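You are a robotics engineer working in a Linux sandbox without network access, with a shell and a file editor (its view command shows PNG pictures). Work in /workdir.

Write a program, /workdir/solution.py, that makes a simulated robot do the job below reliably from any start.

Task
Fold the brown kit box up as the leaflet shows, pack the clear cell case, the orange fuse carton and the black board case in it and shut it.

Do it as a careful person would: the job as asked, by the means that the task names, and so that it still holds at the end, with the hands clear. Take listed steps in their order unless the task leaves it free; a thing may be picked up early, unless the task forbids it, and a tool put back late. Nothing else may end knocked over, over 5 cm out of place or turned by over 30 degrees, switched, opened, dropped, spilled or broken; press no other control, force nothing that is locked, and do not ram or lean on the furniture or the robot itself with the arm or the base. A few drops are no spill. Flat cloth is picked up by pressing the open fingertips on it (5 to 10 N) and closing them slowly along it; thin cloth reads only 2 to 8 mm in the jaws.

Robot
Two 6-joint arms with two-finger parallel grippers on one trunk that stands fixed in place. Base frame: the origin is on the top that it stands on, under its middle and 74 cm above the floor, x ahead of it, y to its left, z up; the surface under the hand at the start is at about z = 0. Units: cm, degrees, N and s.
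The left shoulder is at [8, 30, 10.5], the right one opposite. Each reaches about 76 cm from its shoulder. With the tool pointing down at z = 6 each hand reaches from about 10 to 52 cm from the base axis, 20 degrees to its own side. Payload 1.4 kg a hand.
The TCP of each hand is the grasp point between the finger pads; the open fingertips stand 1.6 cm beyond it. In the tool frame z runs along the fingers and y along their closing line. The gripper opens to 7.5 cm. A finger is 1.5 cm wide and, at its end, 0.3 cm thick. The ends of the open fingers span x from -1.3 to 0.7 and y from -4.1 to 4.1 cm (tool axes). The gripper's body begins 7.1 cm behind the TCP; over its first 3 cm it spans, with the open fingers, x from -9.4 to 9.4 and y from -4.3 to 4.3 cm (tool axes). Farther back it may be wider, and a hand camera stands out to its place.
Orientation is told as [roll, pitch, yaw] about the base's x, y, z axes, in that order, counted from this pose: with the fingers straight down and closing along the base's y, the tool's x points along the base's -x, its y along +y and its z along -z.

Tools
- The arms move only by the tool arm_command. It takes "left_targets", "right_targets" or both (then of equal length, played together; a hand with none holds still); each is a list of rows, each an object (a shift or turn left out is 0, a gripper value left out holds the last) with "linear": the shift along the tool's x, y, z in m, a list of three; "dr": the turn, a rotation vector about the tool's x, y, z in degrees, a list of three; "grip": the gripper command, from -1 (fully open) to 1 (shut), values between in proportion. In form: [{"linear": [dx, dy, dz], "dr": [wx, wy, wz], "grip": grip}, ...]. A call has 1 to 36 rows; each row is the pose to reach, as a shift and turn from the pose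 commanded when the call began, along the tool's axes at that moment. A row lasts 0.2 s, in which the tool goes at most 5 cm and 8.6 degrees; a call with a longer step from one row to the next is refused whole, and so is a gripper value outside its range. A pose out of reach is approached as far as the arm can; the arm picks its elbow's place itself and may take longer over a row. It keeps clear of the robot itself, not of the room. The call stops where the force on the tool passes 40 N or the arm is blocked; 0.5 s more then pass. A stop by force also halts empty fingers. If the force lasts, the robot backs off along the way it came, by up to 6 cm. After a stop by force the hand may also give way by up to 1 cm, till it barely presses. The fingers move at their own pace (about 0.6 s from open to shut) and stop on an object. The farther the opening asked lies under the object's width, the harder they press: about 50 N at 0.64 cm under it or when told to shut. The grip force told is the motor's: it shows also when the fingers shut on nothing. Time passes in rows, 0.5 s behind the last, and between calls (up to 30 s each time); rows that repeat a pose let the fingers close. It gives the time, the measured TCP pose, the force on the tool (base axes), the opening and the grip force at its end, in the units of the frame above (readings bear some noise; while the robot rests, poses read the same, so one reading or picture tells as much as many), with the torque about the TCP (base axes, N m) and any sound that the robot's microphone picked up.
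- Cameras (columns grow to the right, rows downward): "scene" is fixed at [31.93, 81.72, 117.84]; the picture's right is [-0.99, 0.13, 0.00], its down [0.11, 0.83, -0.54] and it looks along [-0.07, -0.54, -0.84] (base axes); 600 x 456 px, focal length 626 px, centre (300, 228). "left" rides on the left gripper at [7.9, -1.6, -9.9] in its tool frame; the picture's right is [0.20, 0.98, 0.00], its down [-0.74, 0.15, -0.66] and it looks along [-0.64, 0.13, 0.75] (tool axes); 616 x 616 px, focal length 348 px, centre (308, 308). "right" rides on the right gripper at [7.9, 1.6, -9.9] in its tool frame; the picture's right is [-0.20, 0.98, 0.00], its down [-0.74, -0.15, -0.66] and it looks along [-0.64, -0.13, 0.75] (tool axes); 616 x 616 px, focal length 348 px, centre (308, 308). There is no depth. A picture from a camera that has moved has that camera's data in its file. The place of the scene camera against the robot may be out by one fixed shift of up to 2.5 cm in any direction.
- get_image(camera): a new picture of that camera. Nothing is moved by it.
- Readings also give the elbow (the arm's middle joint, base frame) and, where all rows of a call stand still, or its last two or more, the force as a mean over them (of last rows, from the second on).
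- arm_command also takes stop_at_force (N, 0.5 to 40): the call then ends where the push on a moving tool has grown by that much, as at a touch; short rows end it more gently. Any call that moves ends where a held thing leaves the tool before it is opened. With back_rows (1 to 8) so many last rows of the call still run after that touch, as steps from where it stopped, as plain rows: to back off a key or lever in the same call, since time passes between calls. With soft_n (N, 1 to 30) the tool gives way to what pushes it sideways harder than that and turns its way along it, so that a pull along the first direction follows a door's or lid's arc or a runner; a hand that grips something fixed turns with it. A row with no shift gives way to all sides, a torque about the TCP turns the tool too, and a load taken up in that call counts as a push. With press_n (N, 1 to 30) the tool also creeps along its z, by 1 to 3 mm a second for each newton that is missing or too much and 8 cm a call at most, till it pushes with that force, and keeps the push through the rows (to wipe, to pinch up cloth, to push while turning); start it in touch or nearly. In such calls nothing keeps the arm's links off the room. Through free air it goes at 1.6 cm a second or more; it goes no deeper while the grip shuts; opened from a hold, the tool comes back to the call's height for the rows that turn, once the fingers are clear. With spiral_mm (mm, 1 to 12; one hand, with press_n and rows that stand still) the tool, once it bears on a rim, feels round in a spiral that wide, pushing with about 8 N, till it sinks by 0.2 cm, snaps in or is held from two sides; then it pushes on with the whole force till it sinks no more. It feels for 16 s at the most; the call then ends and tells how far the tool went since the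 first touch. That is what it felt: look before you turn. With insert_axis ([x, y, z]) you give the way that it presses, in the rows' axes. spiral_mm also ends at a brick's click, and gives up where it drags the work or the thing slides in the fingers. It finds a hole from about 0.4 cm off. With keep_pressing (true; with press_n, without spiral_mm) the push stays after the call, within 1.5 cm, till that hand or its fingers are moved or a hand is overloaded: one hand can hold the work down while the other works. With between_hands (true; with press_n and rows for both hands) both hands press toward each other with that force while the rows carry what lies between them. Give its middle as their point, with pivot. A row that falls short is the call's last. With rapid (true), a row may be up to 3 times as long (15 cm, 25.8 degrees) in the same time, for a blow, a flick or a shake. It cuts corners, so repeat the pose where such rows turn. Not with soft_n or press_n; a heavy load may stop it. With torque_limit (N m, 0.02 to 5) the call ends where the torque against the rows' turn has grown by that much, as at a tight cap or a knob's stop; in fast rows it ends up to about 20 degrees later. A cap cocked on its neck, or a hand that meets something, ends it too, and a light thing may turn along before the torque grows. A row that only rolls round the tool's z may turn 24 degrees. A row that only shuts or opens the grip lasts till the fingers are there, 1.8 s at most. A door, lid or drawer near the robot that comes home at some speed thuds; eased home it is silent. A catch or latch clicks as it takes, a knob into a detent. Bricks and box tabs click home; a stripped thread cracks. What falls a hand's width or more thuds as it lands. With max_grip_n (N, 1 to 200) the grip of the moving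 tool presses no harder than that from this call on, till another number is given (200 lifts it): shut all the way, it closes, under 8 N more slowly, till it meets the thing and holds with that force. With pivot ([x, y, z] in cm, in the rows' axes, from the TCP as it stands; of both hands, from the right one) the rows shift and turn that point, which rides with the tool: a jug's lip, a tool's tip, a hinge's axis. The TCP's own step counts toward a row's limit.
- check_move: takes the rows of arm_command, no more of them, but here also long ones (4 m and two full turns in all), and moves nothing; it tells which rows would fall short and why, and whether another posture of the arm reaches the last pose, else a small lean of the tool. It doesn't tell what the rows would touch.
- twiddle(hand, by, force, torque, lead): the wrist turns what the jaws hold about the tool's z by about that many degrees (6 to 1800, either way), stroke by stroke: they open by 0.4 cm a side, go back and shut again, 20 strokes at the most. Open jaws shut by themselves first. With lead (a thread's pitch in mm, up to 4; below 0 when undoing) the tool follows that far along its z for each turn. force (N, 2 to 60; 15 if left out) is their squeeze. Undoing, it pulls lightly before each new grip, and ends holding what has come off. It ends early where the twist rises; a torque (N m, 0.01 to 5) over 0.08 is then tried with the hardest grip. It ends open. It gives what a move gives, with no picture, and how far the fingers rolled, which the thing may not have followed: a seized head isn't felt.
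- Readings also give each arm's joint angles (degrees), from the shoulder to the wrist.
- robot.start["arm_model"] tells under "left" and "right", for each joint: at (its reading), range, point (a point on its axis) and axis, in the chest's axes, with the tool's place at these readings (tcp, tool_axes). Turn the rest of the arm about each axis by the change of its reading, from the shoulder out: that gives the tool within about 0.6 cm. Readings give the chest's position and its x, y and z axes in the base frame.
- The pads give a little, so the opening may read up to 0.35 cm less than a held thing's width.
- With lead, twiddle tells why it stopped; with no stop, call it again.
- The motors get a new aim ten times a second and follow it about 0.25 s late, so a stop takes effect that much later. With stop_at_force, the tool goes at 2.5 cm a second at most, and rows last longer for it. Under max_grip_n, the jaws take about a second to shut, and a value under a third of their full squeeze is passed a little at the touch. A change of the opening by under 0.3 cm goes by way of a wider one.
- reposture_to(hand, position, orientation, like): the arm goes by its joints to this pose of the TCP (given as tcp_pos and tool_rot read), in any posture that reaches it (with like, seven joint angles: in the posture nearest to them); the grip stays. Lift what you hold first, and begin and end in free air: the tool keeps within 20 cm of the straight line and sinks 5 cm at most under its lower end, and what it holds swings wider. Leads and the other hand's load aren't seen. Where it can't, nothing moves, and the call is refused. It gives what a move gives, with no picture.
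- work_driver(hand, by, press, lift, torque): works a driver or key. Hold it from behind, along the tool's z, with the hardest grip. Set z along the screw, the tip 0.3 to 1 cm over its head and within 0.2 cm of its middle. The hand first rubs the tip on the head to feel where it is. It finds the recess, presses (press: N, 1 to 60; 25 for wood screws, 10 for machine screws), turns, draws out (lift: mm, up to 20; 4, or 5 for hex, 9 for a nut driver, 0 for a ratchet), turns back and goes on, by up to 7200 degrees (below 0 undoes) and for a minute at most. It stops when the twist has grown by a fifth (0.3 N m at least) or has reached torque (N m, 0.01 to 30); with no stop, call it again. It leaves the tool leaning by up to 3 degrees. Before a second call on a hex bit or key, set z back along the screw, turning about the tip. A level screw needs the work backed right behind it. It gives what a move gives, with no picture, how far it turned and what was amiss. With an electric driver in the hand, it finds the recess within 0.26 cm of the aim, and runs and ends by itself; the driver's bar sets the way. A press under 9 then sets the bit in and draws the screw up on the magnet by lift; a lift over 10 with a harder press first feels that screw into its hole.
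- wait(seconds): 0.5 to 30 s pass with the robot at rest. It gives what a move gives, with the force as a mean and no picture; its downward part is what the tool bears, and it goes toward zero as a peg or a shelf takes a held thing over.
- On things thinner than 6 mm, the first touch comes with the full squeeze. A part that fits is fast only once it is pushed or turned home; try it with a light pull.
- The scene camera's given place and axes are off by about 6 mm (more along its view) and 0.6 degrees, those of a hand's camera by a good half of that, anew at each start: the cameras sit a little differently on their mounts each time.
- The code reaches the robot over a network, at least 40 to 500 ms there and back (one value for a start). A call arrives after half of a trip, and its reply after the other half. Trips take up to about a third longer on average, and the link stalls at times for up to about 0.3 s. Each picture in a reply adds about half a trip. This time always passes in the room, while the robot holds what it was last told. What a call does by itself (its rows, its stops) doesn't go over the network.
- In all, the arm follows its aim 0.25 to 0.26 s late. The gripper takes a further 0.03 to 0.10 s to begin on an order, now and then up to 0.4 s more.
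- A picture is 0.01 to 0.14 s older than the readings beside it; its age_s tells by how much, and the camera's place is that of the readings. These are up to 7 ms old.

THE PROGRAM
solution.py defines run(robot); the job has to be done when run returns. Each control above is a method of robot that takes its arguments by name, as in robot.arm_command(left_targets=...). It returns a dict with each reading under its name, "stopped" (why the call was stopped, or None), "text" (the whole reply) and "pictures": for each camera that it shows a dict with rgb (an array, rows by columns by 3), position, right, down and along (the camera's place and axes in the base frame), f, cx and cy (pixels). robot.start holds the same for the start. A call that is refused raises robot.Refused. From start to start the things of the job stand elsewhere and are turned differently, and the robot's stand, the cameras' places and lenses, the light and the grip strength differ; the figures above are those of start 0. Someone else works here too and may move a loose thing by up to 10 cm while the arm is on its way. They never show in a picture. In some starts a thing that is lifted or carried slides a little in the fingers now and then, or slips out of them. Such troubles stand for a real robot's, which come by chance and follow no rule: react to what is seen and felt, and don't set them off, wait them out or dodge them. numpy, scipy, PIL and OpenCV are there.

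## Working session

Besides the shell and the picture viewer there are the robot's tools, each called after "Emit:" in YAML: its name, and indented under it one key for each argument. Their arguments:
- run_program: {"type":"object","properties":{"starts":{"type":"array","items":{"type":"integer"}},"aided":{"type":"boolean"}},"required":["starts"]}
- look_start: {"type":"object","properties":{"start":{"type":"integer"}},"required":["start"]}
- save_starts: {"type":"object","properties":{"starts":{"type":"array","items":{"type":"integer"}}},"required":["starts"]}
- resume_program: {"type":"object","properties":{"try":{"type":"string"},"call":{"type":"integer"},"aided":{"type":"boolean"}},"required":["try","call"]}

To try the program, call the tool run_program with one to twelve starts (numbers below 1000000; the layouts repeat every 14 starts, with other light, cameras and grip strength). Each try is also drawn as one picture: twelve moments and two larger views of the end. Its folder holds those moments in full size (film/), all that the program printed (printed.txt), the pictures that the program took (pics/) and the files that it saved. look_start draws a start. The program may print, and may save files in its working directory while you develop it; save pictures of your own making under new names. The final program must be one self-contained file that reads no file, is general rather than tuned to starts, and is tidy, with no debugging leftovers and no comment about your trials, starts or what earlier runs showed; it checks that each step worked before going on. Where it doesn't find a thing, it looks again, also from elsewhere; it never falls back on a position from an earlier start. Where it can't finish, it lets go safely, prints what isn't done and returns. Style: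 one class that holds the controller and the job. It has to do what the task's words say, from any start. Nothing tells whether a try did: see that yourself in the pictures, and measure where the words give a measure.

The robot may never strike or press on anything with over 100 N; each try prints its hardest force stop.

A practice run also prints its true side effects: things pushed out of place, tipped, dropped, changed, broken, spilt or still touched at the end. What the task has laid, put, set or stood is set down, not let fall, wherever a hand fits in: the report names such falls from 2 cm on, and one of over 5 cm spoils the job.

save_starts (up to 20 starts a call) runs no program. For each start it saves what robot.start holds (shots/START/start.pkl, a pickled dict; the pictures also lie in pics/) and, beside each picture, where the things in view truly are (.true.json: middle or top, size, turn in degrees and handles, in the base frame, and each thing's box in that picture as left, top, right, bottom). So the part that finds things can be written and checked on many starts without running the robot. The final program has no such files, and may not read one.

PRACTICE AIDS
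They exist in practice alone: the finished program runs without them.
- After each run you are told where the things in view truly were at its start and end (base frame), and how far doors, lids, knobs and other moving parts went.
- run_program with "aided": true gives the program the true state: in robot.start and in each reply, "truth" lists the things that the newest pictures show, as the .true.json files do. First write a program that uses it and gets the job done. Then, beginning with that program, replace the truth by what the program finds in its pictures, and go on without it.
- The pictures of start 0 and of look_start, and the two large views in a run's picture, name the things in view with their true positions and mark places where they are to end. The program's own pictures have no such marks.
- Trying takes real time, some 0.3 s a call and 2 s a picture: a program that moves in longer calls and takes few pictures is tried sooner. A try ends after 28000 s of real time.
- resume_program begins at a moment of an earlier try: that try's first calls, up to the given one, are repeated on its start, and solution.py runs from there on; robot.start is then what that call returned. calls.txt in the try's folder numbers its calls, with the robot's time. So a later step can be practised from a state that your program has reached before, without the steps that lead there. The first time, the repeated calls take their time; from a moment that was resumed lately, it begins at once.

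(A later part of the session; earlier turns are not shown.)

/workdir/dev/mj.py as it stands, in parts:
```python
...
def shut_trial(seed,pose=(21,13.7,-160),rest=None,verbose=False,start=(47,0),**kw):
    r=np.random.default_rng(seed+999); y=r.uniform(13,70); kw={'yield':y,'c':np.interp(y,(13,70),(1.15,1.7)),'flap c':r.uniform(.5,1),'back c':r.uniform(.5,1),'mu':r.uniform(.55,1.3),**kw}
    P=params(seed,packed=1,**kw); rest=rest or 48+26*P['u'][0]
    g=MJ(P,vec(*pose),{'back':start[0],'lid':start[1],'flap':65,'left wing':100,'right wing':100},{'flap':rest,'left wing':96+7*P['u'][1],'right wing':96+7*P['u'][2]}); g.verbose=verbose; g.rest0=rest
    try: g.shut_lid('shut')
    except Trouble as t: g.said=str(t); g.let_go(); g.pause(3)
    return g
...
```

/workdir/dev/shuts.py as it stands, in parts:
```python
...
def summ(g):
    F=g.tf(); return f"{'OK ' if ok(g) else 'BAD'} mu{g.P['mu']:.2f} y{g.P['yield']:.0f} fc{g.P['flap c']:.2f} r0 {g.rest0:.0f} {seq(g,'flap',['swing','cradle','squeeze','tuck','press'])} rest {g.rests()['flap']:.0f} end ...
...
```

```bash
cd /workdir; cat > /tmp/s3.py <<'E'
exec(open('/workdir/dev/shuts.py').read())
for seed,kw in eval(sys.argv[1]):
    g=shut_trial(seed,kw.pop('pose',(25,2,180)),**{'err':1.15,'rest':60,**kw}); print(summ(g)); print(*g.notes[3:],sep='\n')
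E
export OMP_NUM_THREADS=1 OPENBLAS_NUM_THREADS=1; python3 /tmp/s3.py "[(1,{'start':(52,54)}),(1,{}),(11,{'start':(33,25)})]" | cut -c1-200
```

```text
BAD mu0.70 y43 fc0.80 r0 60 [60, 60, 77, 93, 111, 62, 82] rest 62 end 49 54 62 hard31 box[ -7.4  -0.6 -17. ]
t6 behind l [5.9 -4.5 14.5] e[-0.1 0. 0.1] F[-0. -0. 1.] w6.8 | back=51 lid=57 flap=64 box[-0.1 0.1 -0.1]
t9 draw l [-2.7 -4.6 11.9] e[0.4 -0.1 0.2] F[1. -0. 5.] w6.8 | back=67 lid=65 flap=60 box[-0.1 0.1 -0.1]
t12 draw_lid r [-6.6 7.1 7.2] e[0. -0. 0.] F[0. 0. 0.] w-0.0 | back=67 lid=65 flap=60 box[-0.1 0.1 -0.1]
t25 swing f8 l [-2.5 -4.7 10.5] e[2.7 -0.2 1. ] F[4. -1. 18.] w6.8 | back=72 lid=64 flap=60 box[-0.1 0.1 -0.1]
t28 draw_lid r [7.4 -4.7 2. ] e[0.2 -0.1 0.1] F[1. 0. 0.] w-0.0 | back=72 lid=64 flap=60 box[-0.1 0.1 -0.1]
t30 cradle l [-1.4 -4.6 10.1] e[1.7 -0.1 1.5] F[3. -2. 14.] w6.0 r [7.2 -4.7 2.1] e[0. -0. 0.1] F[2. 0. 0.] w-0.0 | back=70 lid=64 flap=60 box[-0.2 0.1 -0.4]
t31 squeeze l [-0.1 -4.7 8.9] e[2.8 -0.2 0.9] F[-1. 0. 10.] w5.6 r [7.1 -4.6 2.1] e[-0. -0. 0.1] F[6. 0. 1.] w-0.0 | back=68 lid=65 flap=77 box[-0.2 0.1 -0.5]
t32 squeeze l [0.3 -4.6 8.7] e[2.8 -0.1 1.1] F[1. 0. 9.] w4.9 r [7.3 -4.7 2. ] e[0.2 -0.1 0. ] F[2. 1. 0.] w-0.0 | back=66 lid=65 flap=93 box[-0.3 0.1 -0.4]
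t33 squeeze l [1.7 -4.6 8.9] e[3.8 -0.1 1.5] F[2. 0. 10.] w3.9 r [7.6 -4.7 1.8] e[0.4 -0.1 -0.1] F[2. 1. 0.] w-0.0 | back=58 lid=66 flap=111 box[-0.5 0.1 -0.2]
t35 tuck l [1.5 -4.8 7.6] e[4.3 -0.3 2.8] F[3. 0. 12.] w3.7 r [7.6 -4.7 1.8] e[0.4 -0.1 -0.1] F[0. 0. 0.] w-0.0 | back=62 lid=68 flap=62 box[-0.5 0.1 0.2]
t37 press l [3.6 -4.7 6.2] e[7.5 -0.2 1.6] F[7. -1. 29.] w5.6 r [8.4 -4.7 1.1] e[1.2 -0.1 -0.8] F[3. -0. -2.] w-0.0 | back=43 lid=76 flap=82 box[-0.6 0.1 0.4]
t38 shut_lid r [8.1 -4.6 5. ] e[-0. 0. -0.2] F[0. 0. 0.] w-0.0 | back=42 lid=77 flap=85 box[-0.6 0.1 0.3]
BAD mu0.70 y43 fc0.80 r0 60 [60, 60, 60, 60, 60, 60, 60] rest 60 end 44 -1 60 hard12 box[-0.4 -0.  -1.5]
t6 behind l [6. -4.5 14.4] e[0. -0. -0.] F[0. 0. 0.] w6.8 | back=44 lid=-1 flap=60 box[-0.1 0.1 -0.1]
t9 draw l [-3.3 -4.8 11.1] e[-0.2 -0.3 -0.6] F[0. 0. 0.] w6.8 | back=44 lid=-1 flap=60 box[-0.1 0.1 -0.1]
t12 draw_lid r [-6.6 7.1 7.2] e[0. -0. 0.] F[0. 0. 0.] w-0.0 | back=44 lid=-1 flap=60 box[-0.1 0.1 -0.1]
t17 swing f2 l [-5. -4.8 9. ] e[0.2 -0.3 -0.5] F[0. 0. 0.] w6.8 | back=44 lid=-1 flap=60 box[-0.1 0.1 -0.1]
t20 draw_lid r [7.2 -4.8 2.3] e[-0. -0.1 0.3] F[-0. 0. 0.] w-0.0 | back=39 lid=-4 flap=60 box[-0.1 0.1 -0.1]
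t22 cradle l [-2.4 -4.9 7.9] e[0.6 -0.4 -0.6] F[0. 0. 0.] w6.0 r [6.9 -4.7 2.3] e[-0.3 -0.1 0.3] F[-0. -0. 0.] w-0.0 | back=40 lid=-3 flap=60 box[-0.1 0.1 -0.1]
t23 squeeze l [0.3 -5.6 7.3] e[3.1 -1.1 -0.7] F[0. 0. 0.] w5.6 r [5.8 -4.4 2.7] e[-1.3 0.3 0.8] F[0. 0. 0.] w-0.0 | back=43 lid=-2 flap=60 box[-0.1 0.1 -0.1]
t24 squeeze l [-2.2 -4.9 7.1] e[0.4 -0.4 -0.5] F[0. 0. 0.] w4.7 r [6.2 -4.5 2.6] e[-1. 0.1 0.7] F[-0. 1. 4.] w0.0 | back=43 lid=-2 flap=60 box[-0.1 0.1 -0.1]
t25 squeeze l [-2. -4.7 7. ] e[0.1 -0.2 -0.4] F[0. 0. 0.] w3.7 r [6.2 -4.5 2.6] e[-1. 0.1 0.7] F[-0. 1. 4.] w0.0 | back=43 lid=-2 flap=60 box[-0.1 0.1 -0.1]
t27 tuck l [-3. -4.7 3.8] e[-0.3 -0.2 -0.9] F[0. 0. 1.] w3.7 r [6.2 -4.5 2.6] e[-1. 0.1 0.7] F[0. 2. 4.] w0.0 | back=43 lid=-2 flap=60 box[-0.1 0.1 -0.1]
t29 press l [-2.7 -5.9 2.9] e[1.2 -1.4 -1.7] F[0. -0. 2.] w5.4 r [6.3 -4.5 2.5] e[-0.9 0.1 0.6] F[0. 1. 3.] w0.0 | back=42 lid=-2 flap=60 box[-0.2 0. -0.4]
t30 shut_lid r [8. -4.5 5.1] e[-0.2 0.1 -0. ] F[0. 0. 0.] w-0.0 | back=44 lid=-1 flap=60 box[-0.2 0. -0.4]
BAD mu1.29 y18 fc0.77 r0 60 [60, 60, 60, 60, 60, 60, 60] rest 60 end 31 24 60 hard13 box[-0.1 -0.1 -1. ]
t6 behind l [5.9 -4.5 14.4] e[-0. 0. -0.] F[0. 0. 0.] w6.8 | back=32 lid=24 flap=60 box[0. -0.1 -0.1]
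t9 draw l [-3.3 -4.8 11.1] e[-0.2 -0.3 -0.6] F[0. 0. 0.] w6.8 | back=32 lid=24 flap=60 box[0. -0.1 -0.1]
t11 draw_lid r [-6.6 7. 7.2] e[0. -0. 0.] F[0. 0. 0.] w-0.0 | back=32 lid=24 flap=60 box[0. -0.1 -0.1]
t16 swing f2 l [-5. -4.8 9. ] e[0.2 -0.3 -0.5] F[0. 0. 0.] w6.8 | back=32 lid=24 flap=60 box[0. -0.1 -0.1]
t18 draw_lid r [7.1 -5. 2.4] e[-0. -0.3 0.5] F[0. 0. 1.] w-0.0 | back=26 lid=21 flap=60 box[0.1 -0.1 0.2]
t21 cradle l [-2.4 -4.9 7.9] e[0.6 -0.4 -0.6] F[0. 0. 0.] w6.0 r [6.8 -4.9 2.4] e[-0.4 -0.2 0.5] F[0. -0. 1.] w-0.0 | back=27 lid=22 flap=60 box[0.1 -0.1 0.3]
t22 squeeze l [0.3 -5.6 7.2] e[3.2 -1.1 -0.7] F[0. 0. 0.] w5.6 r [5.9 -4.5 2.7] e[-1.3 0.1 0.8] F[0. -0. 0.] w-0.0 | back=30 lid=24 flap=60 box[0.1 -0.1 0.4]
t23 squeeze l [-2.1 -4.9 7.1] e[0.4 -0.4 -0.5] F[0. 0. 0.] w4.7 r [6.4 -4.6 2.4] e[-0.7 -0. 0.5] F[-1. 0. 0.] w-0.0 | back=29 lid=22 flap=60 box[0.1 -0.1 0.5]
t24 squeeze l [-2. -4.7 7. ] e[0.1 -0.2 -0.4] F[0. 0. 0.] w3.7 r [6.4 -4.6 2.4] e[-0.7 -0. 0.5] F[-1. 0. 0.] w-0.0 | back=29 lid=22 flap=60 box[0.1 -0.1 0.5]
t25 tuck l [-3.1 -4.7 3.9] e[-0.3 -0.2 -0.8] F[0. -0. 1.] w3.7 r [6.4 -4.6 2.4] e[-0.7 -0. 0.5] F[-1. 0. 0.] w-0.0 | back=29 lid=22 flap=60 box[0.1 -0.1 0.5]
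t28 press l [-2.6 -6. 2.7] e[1.3 -1.5 -1.9] F[0. 0. 1.] w5.4 r [6.5 -4.7 2.3] e[-0.6 -0.1 0.4] F[-1. 0. 0.] w-0.0 | back=28 lid=22 flap=60 box[0. -0.2 0.3]
t29 shut_lid r [8. -4.6 5.1] e[-0.1 0.1 -0. ] F[-0. -0. -0.] w-0.0 | back=30 lid=23 flap=60 box[0.1 -0.2 0.6]
```

```bash
cd /workdir; wc -l src/*.py; cat src/05_box.py
```

```text
   192 src/00_head.py
   516 src/05_box.py
   204 src/06_pictures.py
    57 src/07_state.py
   342 src/10_motion.py
   199 src/20_plans.py
   266 src/30_eyes.py
   180 src/35_views.py
   274 src/40_shift.py
   314 src/50_job.py
  2544 total

# ---------------------------------------------------------------- the box
CARD = .3
Panel = namedtuple('Panel', 'parent hinge outward outline')


def both_halves(half):
    return half + [(x, -y) for x, y in half[::-1]]


def cut_panels():
    """The blank as it lies flat: each panel with its parent, a point of its crease, the way it runs on, its outline."""
    panels = {'floor': (None, (0, 0), X, both_halves([(6.4, 9.15), (-6.4, 9.15)])),
              'front': ('floor', (-6.4, 0), -X, both_halves([(-6.4, 9.15), (-10.33, 9.15)])),
              'rim': ('front', (-10.33, 0), -X, both_halves([(-10.33, 8.87), (-11.02, 8.86)])),
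              'inner': ('rim', (-11.02, 0), -X, both_halves([(-11.02, 8.86), (-14.57, 8.59), (-14.58, 6.9), (-14.87, 6.7),
                                                             (-14.87, 3.5), (-14.58, 3.3)])),
              'back': ('floor', (6.4, 0), X, both_halves([(10.3, 8.95), (6.4, 8.95)])),
              'lid': ('back', (10.3, 0), X, both_halves([(22.13, 8.7), (10.3, 8.7)])),
              'flap': ('lid', (22.13, 0), X, both_halves([(25.15, 7.04), (22.13, 8.17)]))}
    for name, s in SIDE.items():
        def flip(points):
            return [(x, y * s) for x, y in points[::s]]
        side = name + ' side'
        panels[side] = ('floor', (0, 9.15 * s), Y * s, flip([(6.05, 9.15), (6.05, 13.03), (-6.05, 13.03), (-6.05, 9.15)]))
        panels[name + ' front ear'] = (side, (-6.05, 11 * s), -X, flip(
            [(-6.05, 9.45), (-6.05, 12.83), (-8.96, 12.83), (-11, 11.82), (-11, 9.45)]))
        panels[name + ' back ear'] = (side, (6.05, 11 * s), X, flip(
            [(10.8, 9.45), (10.8, 11.81), (8.76, 12.82), (6.05, 12.82), (6.05, 9.45)]))
        panels[name + ' wing'] = ('lid', (17.3, 8.7 * s), Y * s, flip(
            [(21.44, 8.7), (20.27, 11.76), (14.37, 11.76), (12.78, 10.96), (11.44, 9.92), (10.84, 8.7)]))
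    return {name: Panel(parent, vec(*hinge, CARD / 2), outward, np.array([(x, y, CARD / 2) for x, y in outline]))
            for name, (parent, hinge, outward, outline) in panels.items()}


PANELS = cut_panels()


def frame_of(pose):
    """Axes and origin of something that lies on the table at (x, y, yaw)."""
    return about(Z, pose[2]), vec(pose[0], pose[1], 0)


def distance(a, b):
    """How far two poses lie apart; four degrees count as a cm."""
    return np.linalg.norm((a - b)[..., :2], axis=-1) + np.abs(wrap((a - b)[..., 2])) / 4


def panel_frames(pose, folds):
    """For each panel, the turn and shift that take it from the flat blank to its place."""
    frames = {'floor': frame_of(pose)}
    for name, panel in PANELS.items():
        if panel.parent:
            R, t = frames[panel.parent]
            fold = about(np.cross(panel.outward, Z), folds.get(name, 0.))
            frames[name] = R @ fold, t + R @ (panel.hinge - fold @ panel.hinge)
    return frames


def edge_points(outline, step):
    return np.array([a + (b - a) * k for a, b in zip(outline, np.roll(outline, -1, 0))
                     for k in np.arange(0, 1, 1 / np.ceil(np.linalg.norm(b - a) / step))])


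def spread(outline, step):
    """Points along a flat outline and over its inside."""
    low, high = outline.min(0), outline.max(0)
    contour = outline[:, :2].astype(np.float32)
    return np.vstack([edge_points(outline, step)] + [
        vec(x, y, low[2]) for x in np.arange(low[0] + step, high[0], step)
        for y in np.arange(low[1] + step, high[1], step) if cv2.pointPolygonTest(contour, (x, y), True) > step / 3])


PANEL_POINTS = {name: spread(panel.outline, 1.8) for name, panel in PANELS.items()}
PANEL_EDGES = {name: edge_points(panel.outline, .7) for name, panel in PANELS.items()}


def box_points(pose, folds, points=PANEL_POINTS):
    return np.vstack([points[name] @ R.T + t for name, (R, t) in panel_frames(pose, folds).items()])


def placed(ways, pose):
    """Ways given in the box frame, in the robot's frame."""
    R, t = frame_of(pose)
    return [w._replace(tip=R @ w.tip + t, axes=R @ w.axes, force=R @ w.force) for w in ways]


def all_placed(rows, pose):
    """The same for stacked ways."""
    R, t = frame_of(pose)
    return rows._replace(tip=rows.tip @ R.T + t, axes=R @ rows.axes, force=rows.force @ R.T)


def stacked(ways):
    """The fields of a list of ways as arrays."""
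    return Way(*(np.array(field, float) for field in zip(*ways)))


def chosen(rows, index):
    """Some rows of arrays that belong together."""
    return type(rows)(*(field[index] for field in rows))


def between(start, ways, step, turn=6., newtons=3.):
    """The ways with as many points between them as keep each row within a step, a turn and a change of force."""
    rows = []
    for end in ways:
        rotation = spin_of(inverse(start.axes) @ end.axes)
        count = max(np.linalg.norm(end.tip - start.tip) / step, np.linalg.norm(rotation) / turn,
                    np.linalg.norm(end.force - start.force) / newtons, abs(end.width - start.width) / 1.5)
        count = max(1, int(np.ceil(count - 1e-6)))
        for k in np.arange(1, count + 1) / count:
            rows.append(Way(start.tip + (end.tip - start.tip) * k, start.axes @ spin(rotation * k),
                            start.width + (end.width - start.width) * k,
                            start.force + (end.force - start.force) * k, end.finger))
        start = end
    return rows


def pad(point, push, finger, tilt=4., width=OPEN, force=np.zeros(3), lean=0.):
    """The pose that has the end of one finger's inner face at a point, facing the way of the push."""
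    across = push * cos(tilt) + Z * sin(tilt)
    axes = about(across, lean) @ tool_axes(push * sin(tilt) - Z * cos(tilt), -finger * across)
    return Way(point + across * width / 2, axes, width, force, finger)


def leaning(azimuth, lean, roll):
    """Axes of a tool whose wrist stands off toward an azimuth, rolled about its fingers."""
    return about(Z, azimuth) @ about(Y, lean) @ about(Z, roll) @ DOWN


def arc(hinge, push, angle, radius):
    """A point of a panel that has been raised by an angle from lying flat against the push."""
    return hinge + (Z * sin(angle) - push * cos(angle)) * radius


def normal(push, angle):
    """The way in which such a panel moves on."""
    return push * sin(angle) + Z * cos(angle)


def prise_ways(hinge, push, length, squeeze, finger):
    """Raises a flat panel a little, by the friction of a finger that is pushed hard against its edge."""
    def at(angle, beyond=0., height=-.15, force=0 * Z):
        return pad(arc(hinge, push, angle, length + beyond) + height * Z, push, finger, 7, 4.5, force)

    def lifting(a, newtons):
        return at(a, 0, -.12, newtons * normal(push, a) - arc(0, push, a, squeeze))

    return {'down': [at(0, 1.4, 3), at(0, 1.1, .5), at(0, .9, force=-6 * Z)],
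            'bite': [at(0, force=squeeze * push - 6 * Z)],
            'lift': [at(0, force=squeeze * push)] + [lifting(*row) for row in (
                (5, 2.7), (10, 4.2), (15, 5.7), (20, 5.7), (25, 5.7), (25, 7), (26, 8.3), (27, 9.6), (28, 11))],
            'let go': [at(25), at(25, 1.4)]}


def crease_ways(hinge, push, length, angle, finger):
    """Sweeps a panel that stands a little off the table over to an angle, and follows it back to its rest."""
    def at(a, force=0 * Z, clear=0.):
        point = arc(hinge, push, a, length - 1) - .15 * normal(push, a)
        if a < 88:
            point = arc(hinge, push, a, length) - Z - .15 * push
        return pad(np.maximum(point - clear * push, vec(-99, -99, .15)), push, finger, 10, 4.5, force)

    sweep = [at(45, 9 * push + Z)]
    sweep += [at(a, 4.5 * normal(push, a) + 1.5 * push) for a in np.arange(60, angle - 10, 15)]
    sweep += [at(angle, 8 * normal(push, angle))] * 3
    back = [at(a, clear=.4) for a in (*np.arange(angle - 20, 85, -20), 70)]
    return {'sweep': sweep, 'back': back + [back[-1]._replace(tip=back[-1].tip + 5 * Z)]}


def finger_end(depth):
    """Corners of the shut fingers' last cm, from the tip, in the tool's axes."""
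    return np.array([(x, s * (.25 + .17 * d), -d) for d in (0, depth) for x in (.7, -.4 - .9 * d) for s in (1, -1)])


def finger_room(rows, points):
    """Least gap between the wedges of the fingers, at each of some ways (stacked), and some points."""
    x, y, z = np.moveaxis((points - rows.tip[:, None]) @ rows.axes, -1, 0)
    y = np.abs(y) - rows.width[:, None] / 2
    return np.max([x - .7, .74 * (.9 * z - .4 - x), z, -z - 7, y - .25 + .17 * z, -y], 0).min(1, initial=9)


def ear_ways(side, end, lean, leaning_to, heel):
    """Leads an ear round its upright crease with the shut fingertips, then sets the side upright again.

    Directions are told as the ear's angle at which its outer face looks that way; heel is a first and a last one.
    Gives None unless the very tips touch the ear at first: a touch higher up would push the side over instead.
    """
    def outside(a):
        return side * Y * cos(a) + end * X * sin(a)

    def axes_at(a):
        return about(np.cross(Z, outside(leaning_to)), lean) @ tool_axes(-Z, np.cross(Z, outside(np.interp(a, (0, 150), heel))))

    def reach(a, depth):
        return (-finger_end(depth) @ axes_at(a).T @ outside(a)).max()

    def at(a, clear=0., newtons=0., above=0.):
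        height = np.interp(a, (0, 70), (.9, 2.2))
        tip = vec(6.05 * end, 9.45 * side, height + above) + 3.4 * outside(a + 90)
        return Way(tip + (.15 + clear + reach(a, 3.3 - height)) * outside(a), axes_at(a), 0., -newtons * outside(a))

    def beside(clear, height, newtons=0.):
        return Way(vec(4 * end, (9.3 + reach(0, 1) + clear) * side, height), axes_at(0), 0., -newtons * side * Y)

    if any((-finger_end(1)[4:] @ axes_at(a).T @ outside(a)).max() > reach(a, 0) - .06 for a in (-10, 10, 30)):
        return None
    return {'down': [at(-40, 1, above=4), at(-40, 1)],
            'sweep': [at(a, newtons=1.2) for a in (-25, -5, 15, 35, 55, 75, 95, 115, 135, 148)],
            'back': [at(a, .3) for a in (125, 100, 75)] + [at(75, .3, above=3)],
            'square': [beside(1.3, 5.2), beside(1.3, 2.8), beside(-.15, 2.8, 1.5), beside(1, 2.8), beside(1, 5.2)]}


def side_grip(side, x, closing, lean):
    """The jaws round a standing side."""
    return Way(vec(x, 9.4 * side, 1.3), about(Y, lean) @ tool_axes(-Z, closing * Y), 3.5)


def tipped(end, angle):
    """Turn and shift that tip the box over the crease of its front (-1) or back (1) wall."""
    R, hinge = about(Y, end * angle), vec(6.4 * end, 0, .15)
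    return R, hinge - R @ hinge


def chain_ways(hinge, push, reach, finger, angles):
    """Raises a row of panels whose end is a little off the table through some angles."""
    def at(a):
        overlap, tilt = np.interp(a, (14, 32, 50, 70), (1.6, 2, 2.2, 2.1)), np.interp(a, (50, 70, 90), (20, 12, 0))
        tip = arc(hinge, push, a, reach) - overlap * Z if a < 70 else arc(hinge, push, a, reach - overlap)
        return pad(tip - .15 * push, push, finger, tilt, 4.5, 26 / reach * unit(push + normal(push, a)))

    return {'under': [pad(arc(hinge, push, 0, reach + 1) + h * Z, push, finger, 20, 4.5) for h in (3.5, .15)],
            'raise': [at(a) for a in angles]}


def roll_ways(y, finger):
    """Starts the rim's first crease, rolls the inner wall over the ears and pushes its foot home."""
    upright, foot = pad(0, X, finger, 0).axes, vec(-6.4, y, .15)

    def pinching(front, newtons=0., width=0.):
        return Way(arc(foot, X, front, 3.93) + .25 * Z, upright, width, -newtons * normal(X, front))

    def pressing(x, z, force=0 * Z, tilt=0., width=4.):
        return pad(vec(x, y, z), -X, -finger, tilt, width, force)

    def clinching(tilt, newtons):
        return pressing(-5.5, 1.15, -newtons * Z, tilt, 1.1 + .03 * tilt)._replace(width=0.)

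    def rolling(front, rim, inner, newtons, slant=0., tilt=0.):
        angle = front + rim + inner
        x, _, z = arc(foot, X, front, 3.93) + arc(0, X, front + rim, .69) + arc(0, X, angle, 2.9) - .15 * normal(X, angle)
        return pressing(x - .25 * (angle < 180), z, newtons * normal(X, angle + slant), tilt)

    return {'pinch': [pinching(90, width=2.)] + [pinching(90)] * 2,
            'bend': [pinching(a, n) for a, n in ((70, 0), (50, 3), (28, 6), (8, 6))],
            'leave': [pinching(45), pinching(45, width=4.), pressing(-7, 8.3)],
            'behind': [pressing(-14, 8.3), pressing(-14, 4.2)],
            'roll': [rolling(20, 42, 0, 0), rolling(38, 44, 0, 1), rolling(55, 46, 0, 2), rolling(72, 48, 0, 3),
                     rolling(86, 52, 3, 3.5), rolling(90, 64, 8, 5)],
            'tuck': [rolling(90, 74, 16, 7.5, 10), rolling(90, 78, 35, 8.5, 10, 3), rolling(90, 80, 55, 8, 0, 6),
                     rolling(90, 84, 75, 8, -10, 7)],
            'inside': [pressing(-4.3, 6.5), pressing(-4.3, 1.6)],
            'near': [pressing(-4.6, 1.2, -7 * X, 4, 2.4)] * 2,
            'clinch': [clinching(0, 0)] * 4,
            'latch': [clinching(tilt, 8) for tilt in (0, 7, 12, 17, 22)],
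            'off': [pressing(-5, 1.2, tilt=8, width=3.)] * 2 + [pressing(-4.8, 6)]}


def slanted(push, lean, roll, sway=0.):
    """Axes of a tool whose wrist trails a push by lean and stands to one side of it by sway."""
    return about(push, sway) @ leaning(np.degrees(np.arctan2(-push[1], -push[0])), lean, roll)


def touching(point, push, axes, depth, force):
    """The shut fingers, at some depth from their tip, against a point."""
    along = axes[:, 2]
    facing = unit(push - along * (push @ along))
    return Way(point + depth * along - facing * (finger_end(depth)[4:] @ axes.T @ facing).max(), axes, 0., force)


def pushing(end, push, angle, axes, overlap, force=0 * Z):
    """The shut fingers against the outer face of a raised panel, reaching over its end by overlap."""
    outside = -normal(push, angle)
    depth = overlap if axes[:, 2] @ outside > -.1 else 0.
    return touching(end + .15 * outside - (overlap - depth) * arc(0, push, angle, 1), push, axes, depth, force)


def ramp_ways(hinge, push, raised, wing, roll, sway):
    """Sets the fingers as a ramp under a wing or the flap of the raised lid, and sweeps it over once the lid is flat."""
    angle, leans, overlaps = (152, (44, 25, 16), (1.6, 1.15, .85)) if wing else (100, (40, 28, -8), (1.7, 1.6, 1.6))

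    def at(a, newtons=0., shift=0 * Z):
        axes = slanted(push, np.interp(a, (38, 60, 105), leans), roll, sway)
        way = pushing(arc(hinge, push, a, 3.04), push, a, axes, np.interp(a, (45, 85, 130), overlaps),
                      newtons * normal(push, max(a, np.interp(a, (38, 78), (48, 78)))))
        sunk = max(.3 - (way.tip + finger_end(1) @ axes.T)[:, 2].min(), 0) * (a < 90)
        return way._replace(tip=way.tip + shift + sunk * Z)

    R, t = tipped(1, -raised)
    edge = R @ arc(hinge, push, 0, 3.04) + t - .15 * Z
    low, high = np.split(at(38).tip + finger_end(1) @ at(38).axes.T, 2)
    beside_edge = low + (high - low) * ((edge - low)[:, 2:] / (high - low)[:, 2:]).clip(0, 9)
    short = -np.clip(((beside_edge - edge) @ push).max() + .1, 0, 1) * push
    return {'under': [at(38, shift=shift) for shift in (5.5 * Z - 2.8 * push, .6 * Z - 2.8 * push, .6 * Z + short)],
            'down': [at(38, shift=short)],
            'sweep': [at(a, 7.5 if wing and a > 85 else 4.5) for a in (38, 50, 62, *range(75, angle - 15, 15), angle, angle)],
            'back': [at(a, shift=-.4 * push) for a in (*range(angle - 20, 85, -20), 75)] + [at(75, shift=5 * Z - push)]}


def lid_end(y, angle):
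    """A point of the flap's crease; the lid turns first about the back wall's foot and then about its top."""
    return arc(vec(6.4, y, .15), -X, min(angle, 90), 3.9) + arc(0, -X, angle, 11.83)


def back_ways(y, roll, sway, first):
    """Raises the back wall by the lid's end. The first time it is laid back, for the wings to be folded on the table."""
    def at(a, newtons=0., shift=0 * Z):
        axes = slanted(-X, np.interp(a, (20, 90), (20, 12)), roll, sway)
        way = pushing(lid_end(y, a) + arc(0, -X, a, 3.02 * first), -X, a, axes, 1.8, newtons * normal(-X, a))
        return way._replace(tip=way.tip + shift)

    def on_top(a):
        return at(45)._replace(tip=arc(vec(6.4, y, CARD), -X, a, 16.8), force=-normal(-X, a))

    stages = {'under': [at(10, shift=1.8 * X + 7 * Z), at(10, shift=1.8 * X)],
              'raise': [at(10, 1)] + [at(a, 2) for a in (22, 35, 50, 65, 80, 92, 100)],
              'back': [at(a, shift=.5 * X) for a in (90, 75, 60, 45)] + [at(42, shift=2 * X + 5 * Z)]}
    return {**stages, 'lay': [on_top(a) for a in (55, 38, 20, 4)], 'off': [on_top(30)]} if first else stages


def shut_ways(y, finger, sway, start, angle):
    """Draws the lid over from an angle with one finger, folds the flap under with the other and presses the lid home."""
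    def at(a, lean, forward=0., down=0., shift=0 * Z, width=6.8):
        point = lid_end(y, a) - np.interp(a, (50, 130), (1.8, 2.2)) * arc(0, -X, max(a, 90 + lean), 1) - .2 * normal(-X, a)
        return pad(point + shift, -X, finger, -lean, width, -forward * X - down * Z, sway)

    def cradling(a, flap, radius, down=2.5, clear=0.):
        rear = lid_end(y, a) - arc(0, -X, a, K['d']) - .2 * normal(-X, a)
        front = lid_end(y, a) + arc(0, -X, a + flap, radius) - (.15 + clear) * normal(-X, a + flap)
        tilt = np.degrees(np.arcsin(unit(front - rear)[2]))
        return pad(rear, -X, finger, tilt, np.linalg.norm(front - rear), -down * Z, sway)._replace(finger=-finger)

    def pressing(a, lean, down, width):
        return pad(lid_end(y, a) - arc(0, -X, a, K['d']) - .2 * normal(-X, a), -X, finger, -lean, width, -down * Z, sway)

    draw = [(47, start), (62, start + 3, 1, -.5), (75, start + 8, 1.5), (90, start + 10, 2, 1),
            (104, start + 10, 2, 2.5), (116, start + 10, 1.5, 3), (131, start / 2 + 6, .5, 3.5)]
    draw = [row for row in draw if row[0] > angle - 8]
    above, a0, f = np.interp(angle, (47, 90), (5, 3)), K['a0'], K['f']
    return {'behind': [at(angle - 5, draw[0][1], shift=2 * X + above * Z), at(angle - 5, draw[0][1], shift=1.5 * X)],
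            'draw': [at(*row) for row in draw],
            'swing': [at(143, 4, 0, 4), at(150, -8, 0, 3.5)],
            'cradle': [cradling(a0, 45, K['r0'], clear=.4), cradling(a0, 62, K['r0'])],
            'fold': [cradling(a0 + 1, 82, K['r1'], K['down']), cradling(a0 + 2, 102, K['r2'], K['down']), cradling(a0 + 4, f, K['r3'], K['down'])],
            'tuck': [cradling(a, f - K['df'] * (a > 165), K['r3'], K['down2']) for a in (161, K['a1'])],
            'press': [pressing(K['a1'] + 1, K['l1'], 5, K['w1']), pressing(175, -2, 6, 5.2), pressing(178, -8, 7, 5.4), pressing(181, -10, 9, 5.4)]}


K = dict(keep=1, l1=10, w1=4.25, d=4.2, r0=2.55, r1=2.75, r2=2.65, r3=2.3, a0=149, a1=170, f=126, df=0, down=2.7, down2=5.1, f0=4.2, most=13, slack=.6, gain=1.3, tries=3)


def stoppers(y):
    """Ways (stacked) in which the shut fingertips can stand against the back wall."""
    return stacked([touching(vec(6.55, y, 2.2), -X, leaning(azimuth, lean, roll), 0., -5 * X)
                    for azimuth, lean in ((0, 18), (0, 30), (40, 22), (-40, 22), (40, 35), (-40, 35), (60, 38), (-60, 38))
                    for roll in range(0, 360, 30)])


def holds(points, newtons, pull=0 * Z, height=CARD):
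    """Ways (stacked) in which the shut fingertips can press on some points of the card."""
    axes = leaning(*np.array(list(product(range(0, 360, 30), (12, 25, 38), range(0, 360, 45)))).T)
    tips = np.repeat([(point[0], point[1], height) for point in points], len(axes), 0)
    return Way(tips, np.tile(axes, (len(points), 1, 1)), 0 * tips[:, 0], 0 * tips + pull - newtons * Z, 0 * tips[:, 0])


def lid_press(hold, angle):
    """The way of a hold on the lid while that is raised by an angle."""
    R, t = tipped(1, -angle)
    return hold._replace(tip=R @ hold.tip + t, force=0 * Z)


def eased(way, shift=0 * Z):
    """A way without its force, shifted."""
    return way._replace(tip=way.tip + shift, force=0 * way.force)


def pushed(way, force):
    return way._replace(force=way.force + force)


def hovering(hold):
    return eased(hold, HOVER)


def slipping_out(hold):
    """Where a hand that holds the box from inside goes to when the lid is over it."""
    return eased(hold, 3 * Z - 2 * hold.axes[..., 2] - 3.5 * X)


def standing_off(stopper):
    return eased(stopper, HOVER + X)


# Ways to hold the box and to leave off (both stacked), the standing card to keep clear of and by how much,
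# and the stages that the hold lasts for if not for all.
Hold = namedtuple('Hold', 'ways exits card margin stages')
# A way to do a step: the working hand, its ways stage by stage, and the other hand's holds.
Option = namedtuple('Option', 'hand stages holds')
# An option with the room that it leaves and with one way for each hold.
Plan = namedtuple('Plan', 'room hand stages holds')
NO_PLAN = Plan(-1., None, None, None)


# Poses of the box near which both arms have room for a step; their mirror images serve for the mirrored steps.
STATIONS = {'left side': [(21, 19, 135), (27, 18, 40), (21, 8, 60)], 'right side': [(19, 14, 150)],
            'right back ear': [(22, 16, 135)], 'right front ear': [(17, 12, 140)],
            'left front ear': [(19, 16, 135), (29, 26, 100)], 'left back ear': [(24, 20, 150), (29, 26, 60)],
            'front crease': [(20, 5, 75)], 'front': [(20, 5, 75)], 'back crease': [(20, 5, 75), (17, 12, 30)],
            'left wing': [(16, 9, 0), (17, 0, 30)], 'right wing': [(22, 21, -40)], 'flap': [(24, 18, -95)],
            'lid': [(24, 12, -105)], 'back': [(20, 3, 65)], 'pack': [(19, 11, -60), (19, 4, 15)],
            'shut': [(19, 4, 15), (21, 6, 30), (24, -6, 60), (21, 14, -160)]}
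BENCH, BENCH_RADIUS = vec(23, 15, 0), 30.                 # the room that the box needs on its way between them
GRID = vec(1.5, 1.5, 7.5)                                 # the steps in which its poses are searched
OVERHANG = 6.                                             # how far flat card may stand out over the table's edge


def mirrored(step):
    """A step's name with left and right swapped."""
    return ' '.join(OTHER.get(word, word) for word in step.split())


def outcomes(step):
    """The folds that a step should leave, and then others that it may leave."""
    side, kind, raised = step.split()[0], step.split()[-1], 16
    creases, *angles = {
        'side': ((step, side + ' front ear', side + ' back ear'), (89, -25, -25), (68, 0, 0), (35, 0, 0), (4, 0, 0)),
        'ear': ((step, side + ' side'), (90, 89), (50, 89), (15, 89), (-25, 89)),
        'crease': ((side,), (raised if side == 'back' else 12,), (8,), (2,)),
        'front': (('front', 'rim', 'inner'), (89, 84, 96), (60, 50, 50), (55, 45, 0), (50, 0, 0), (20, 45, 0), (10, 0, 0)),
        'wing': ((step, 'back'), (97, raised), (72, raised), (45, raised), (10, raised)),
        'flap': ((step, 'back'), (63, raised), (35, raised), (5, raised)),
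        'back': (('back',), (raised,), (30,), (45,)),
        'lid': (('back',), (47,), (30,), (raised,)),
        'shut': (('back', 'lid', 'flap'), (88, 92, 88), (88, 70, 75), (70, 55, 75), (51, 51, 75), (47, 0, 70))}[kind]
    return [dict(zip(creases, folds)) for folds in angles]


class Trouble(Exception):
    """A step cannot be done."""


# ---------------------------------------------------------------- the things to pack
HIDDEN, OTHER_SORT, TABLE, BROWN, PAPER, GREEN, ORANGE, YELLOW = range(8)
# Length, width and height; its Y in the box; the size of what isn't clear; the sort of its pixels and how well they fill it.
Item = namedtuple('Item', 'size slot seen sort share')
ITEMS = {'clear cell case': Item(vec(7.4, 4.4, 2.3), 5., vec(6.7, 3.6, 2.1), GREEN, .8),
         'orange fuse carton': Item(vec(7.2, 3.2, 2.8), 0., vec(7.2, 3.2, 2.8), ORANGE, .85),
         'black board case': Item(vec(7.7, 4.5, 2.2), -5., vec(7.7, 4.5, 2.2), YELLOW, .55)}
# A way to take a thing somewhere: the room at its ends, the hand, its grip, and the thing's poses and heights.
Carry = namedtuple('Carry', 'room hand grip poses heights')


def item_points(name, pose):
    """Points on the top of a thing that lies at (x, y, yaw)."""
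    R, t = frame_of(pose)
    return np.array([(x, y, 1) for x in (-.5, -.17, .17, .5) for y in (-.5, 0, .5)]) * ITEMS[name].size @ R.T + t


def item_grips(name):
    """Ways (stacked) of having the jaws round a thing, and how unwelcome each is."""
    size = ITEMS[name].size
    grips = stacked([Way(vec(x, 0, max(.9, size[2] - 1.6)), about(Y, lean) @ tool_axes(-Z, closing * Y), size[1] + 1)
                     for x in (0, -2.2, 2.2) for closing in (1, -1) for lean in range(-36, 37, 12)])
    return grips, 6 * (1 + grips.axes[:, 2, 2]) + .3 * np.abs(grips.tip[:, 0])


def glide(corners, step=1.5, turn=5.):
    """Evenly spaced poses (x, y, yaw) along straight legs."""
    corners = np.array(corners)
    gone = np.r_[0, np.cumsum(np.linalg.norm(np.diff(corners, axis=0) / (step, step, turn), axis=1))]
    return np.array([np.interp(np.linspace(0, gone[-1], 2 + int(gone[-1])), gone, column) for column in corners.T]).T


def node_at(grid, poses):
    """The numbers of those poses of a grid (by yaw, x and y) that lie nearest to some others."""
    x, y, yaw = np.round((poses - grid[0, 0, 0]) / GRID).astype(int).T
    return np.ravel_multi_index((yaw, x, y), grid.shape[:3], mode=('wrap', 'clip', 'clip'))


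def round_the_base(hand, start, end, least):
    """Three poses between two others, on an arc that keeps so far off an arm's base."""
    base, k = vec(6, 30 * SIDE[hand], 0), vec(.25, .5, .75)
    x, y, yaw = (np.array([start, end]) - base).T
    radius, azimuth, yaw = (a + (b - a) * k for a, b in (np.hypot(x, y), np.arctan2(y, x), yaw))
    radius = np.maximum(radius, least)
    return base + np.c_[radius * np.cos(azimuth), radius * np.sin(azimuth), yaw]


def riding(way, poses):
    """A way that is fixed to a thing, at each of the thing's poses."""
    R, ones = about(Z, poses[:, 2]), np.ones(len(poses))
    return Way(R @ way.tip + poses * vec(1, 1, 0), R @ way.axes, way.width * ones, R @ way.force, way.finger * ones)


def dragging(ways, toward):
    """Ways that press something on the table, with the force added that its friction takes on the way somewhere."""
    toward = toward * vec(1, 1, 0)
    return [way._replace(force=way.force - .45 * way.force[2] * toward / max(np.linalg.norm(toward), 2)) for way in ways]


def pose_held(hand, grip):
    """The pose of a thing, from the pose of the hand and of its grip on the thing."""
    R = hand.axes @ grip.axes.T
    yaw = np.degrees(np.arctan2(R[1, 0] - R[0, 1], R[0, 0] + R[1, 1]))
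    return vec(*(hand.tip - about(Z, yaw) @ grip.tip)[:2], yaw)
```

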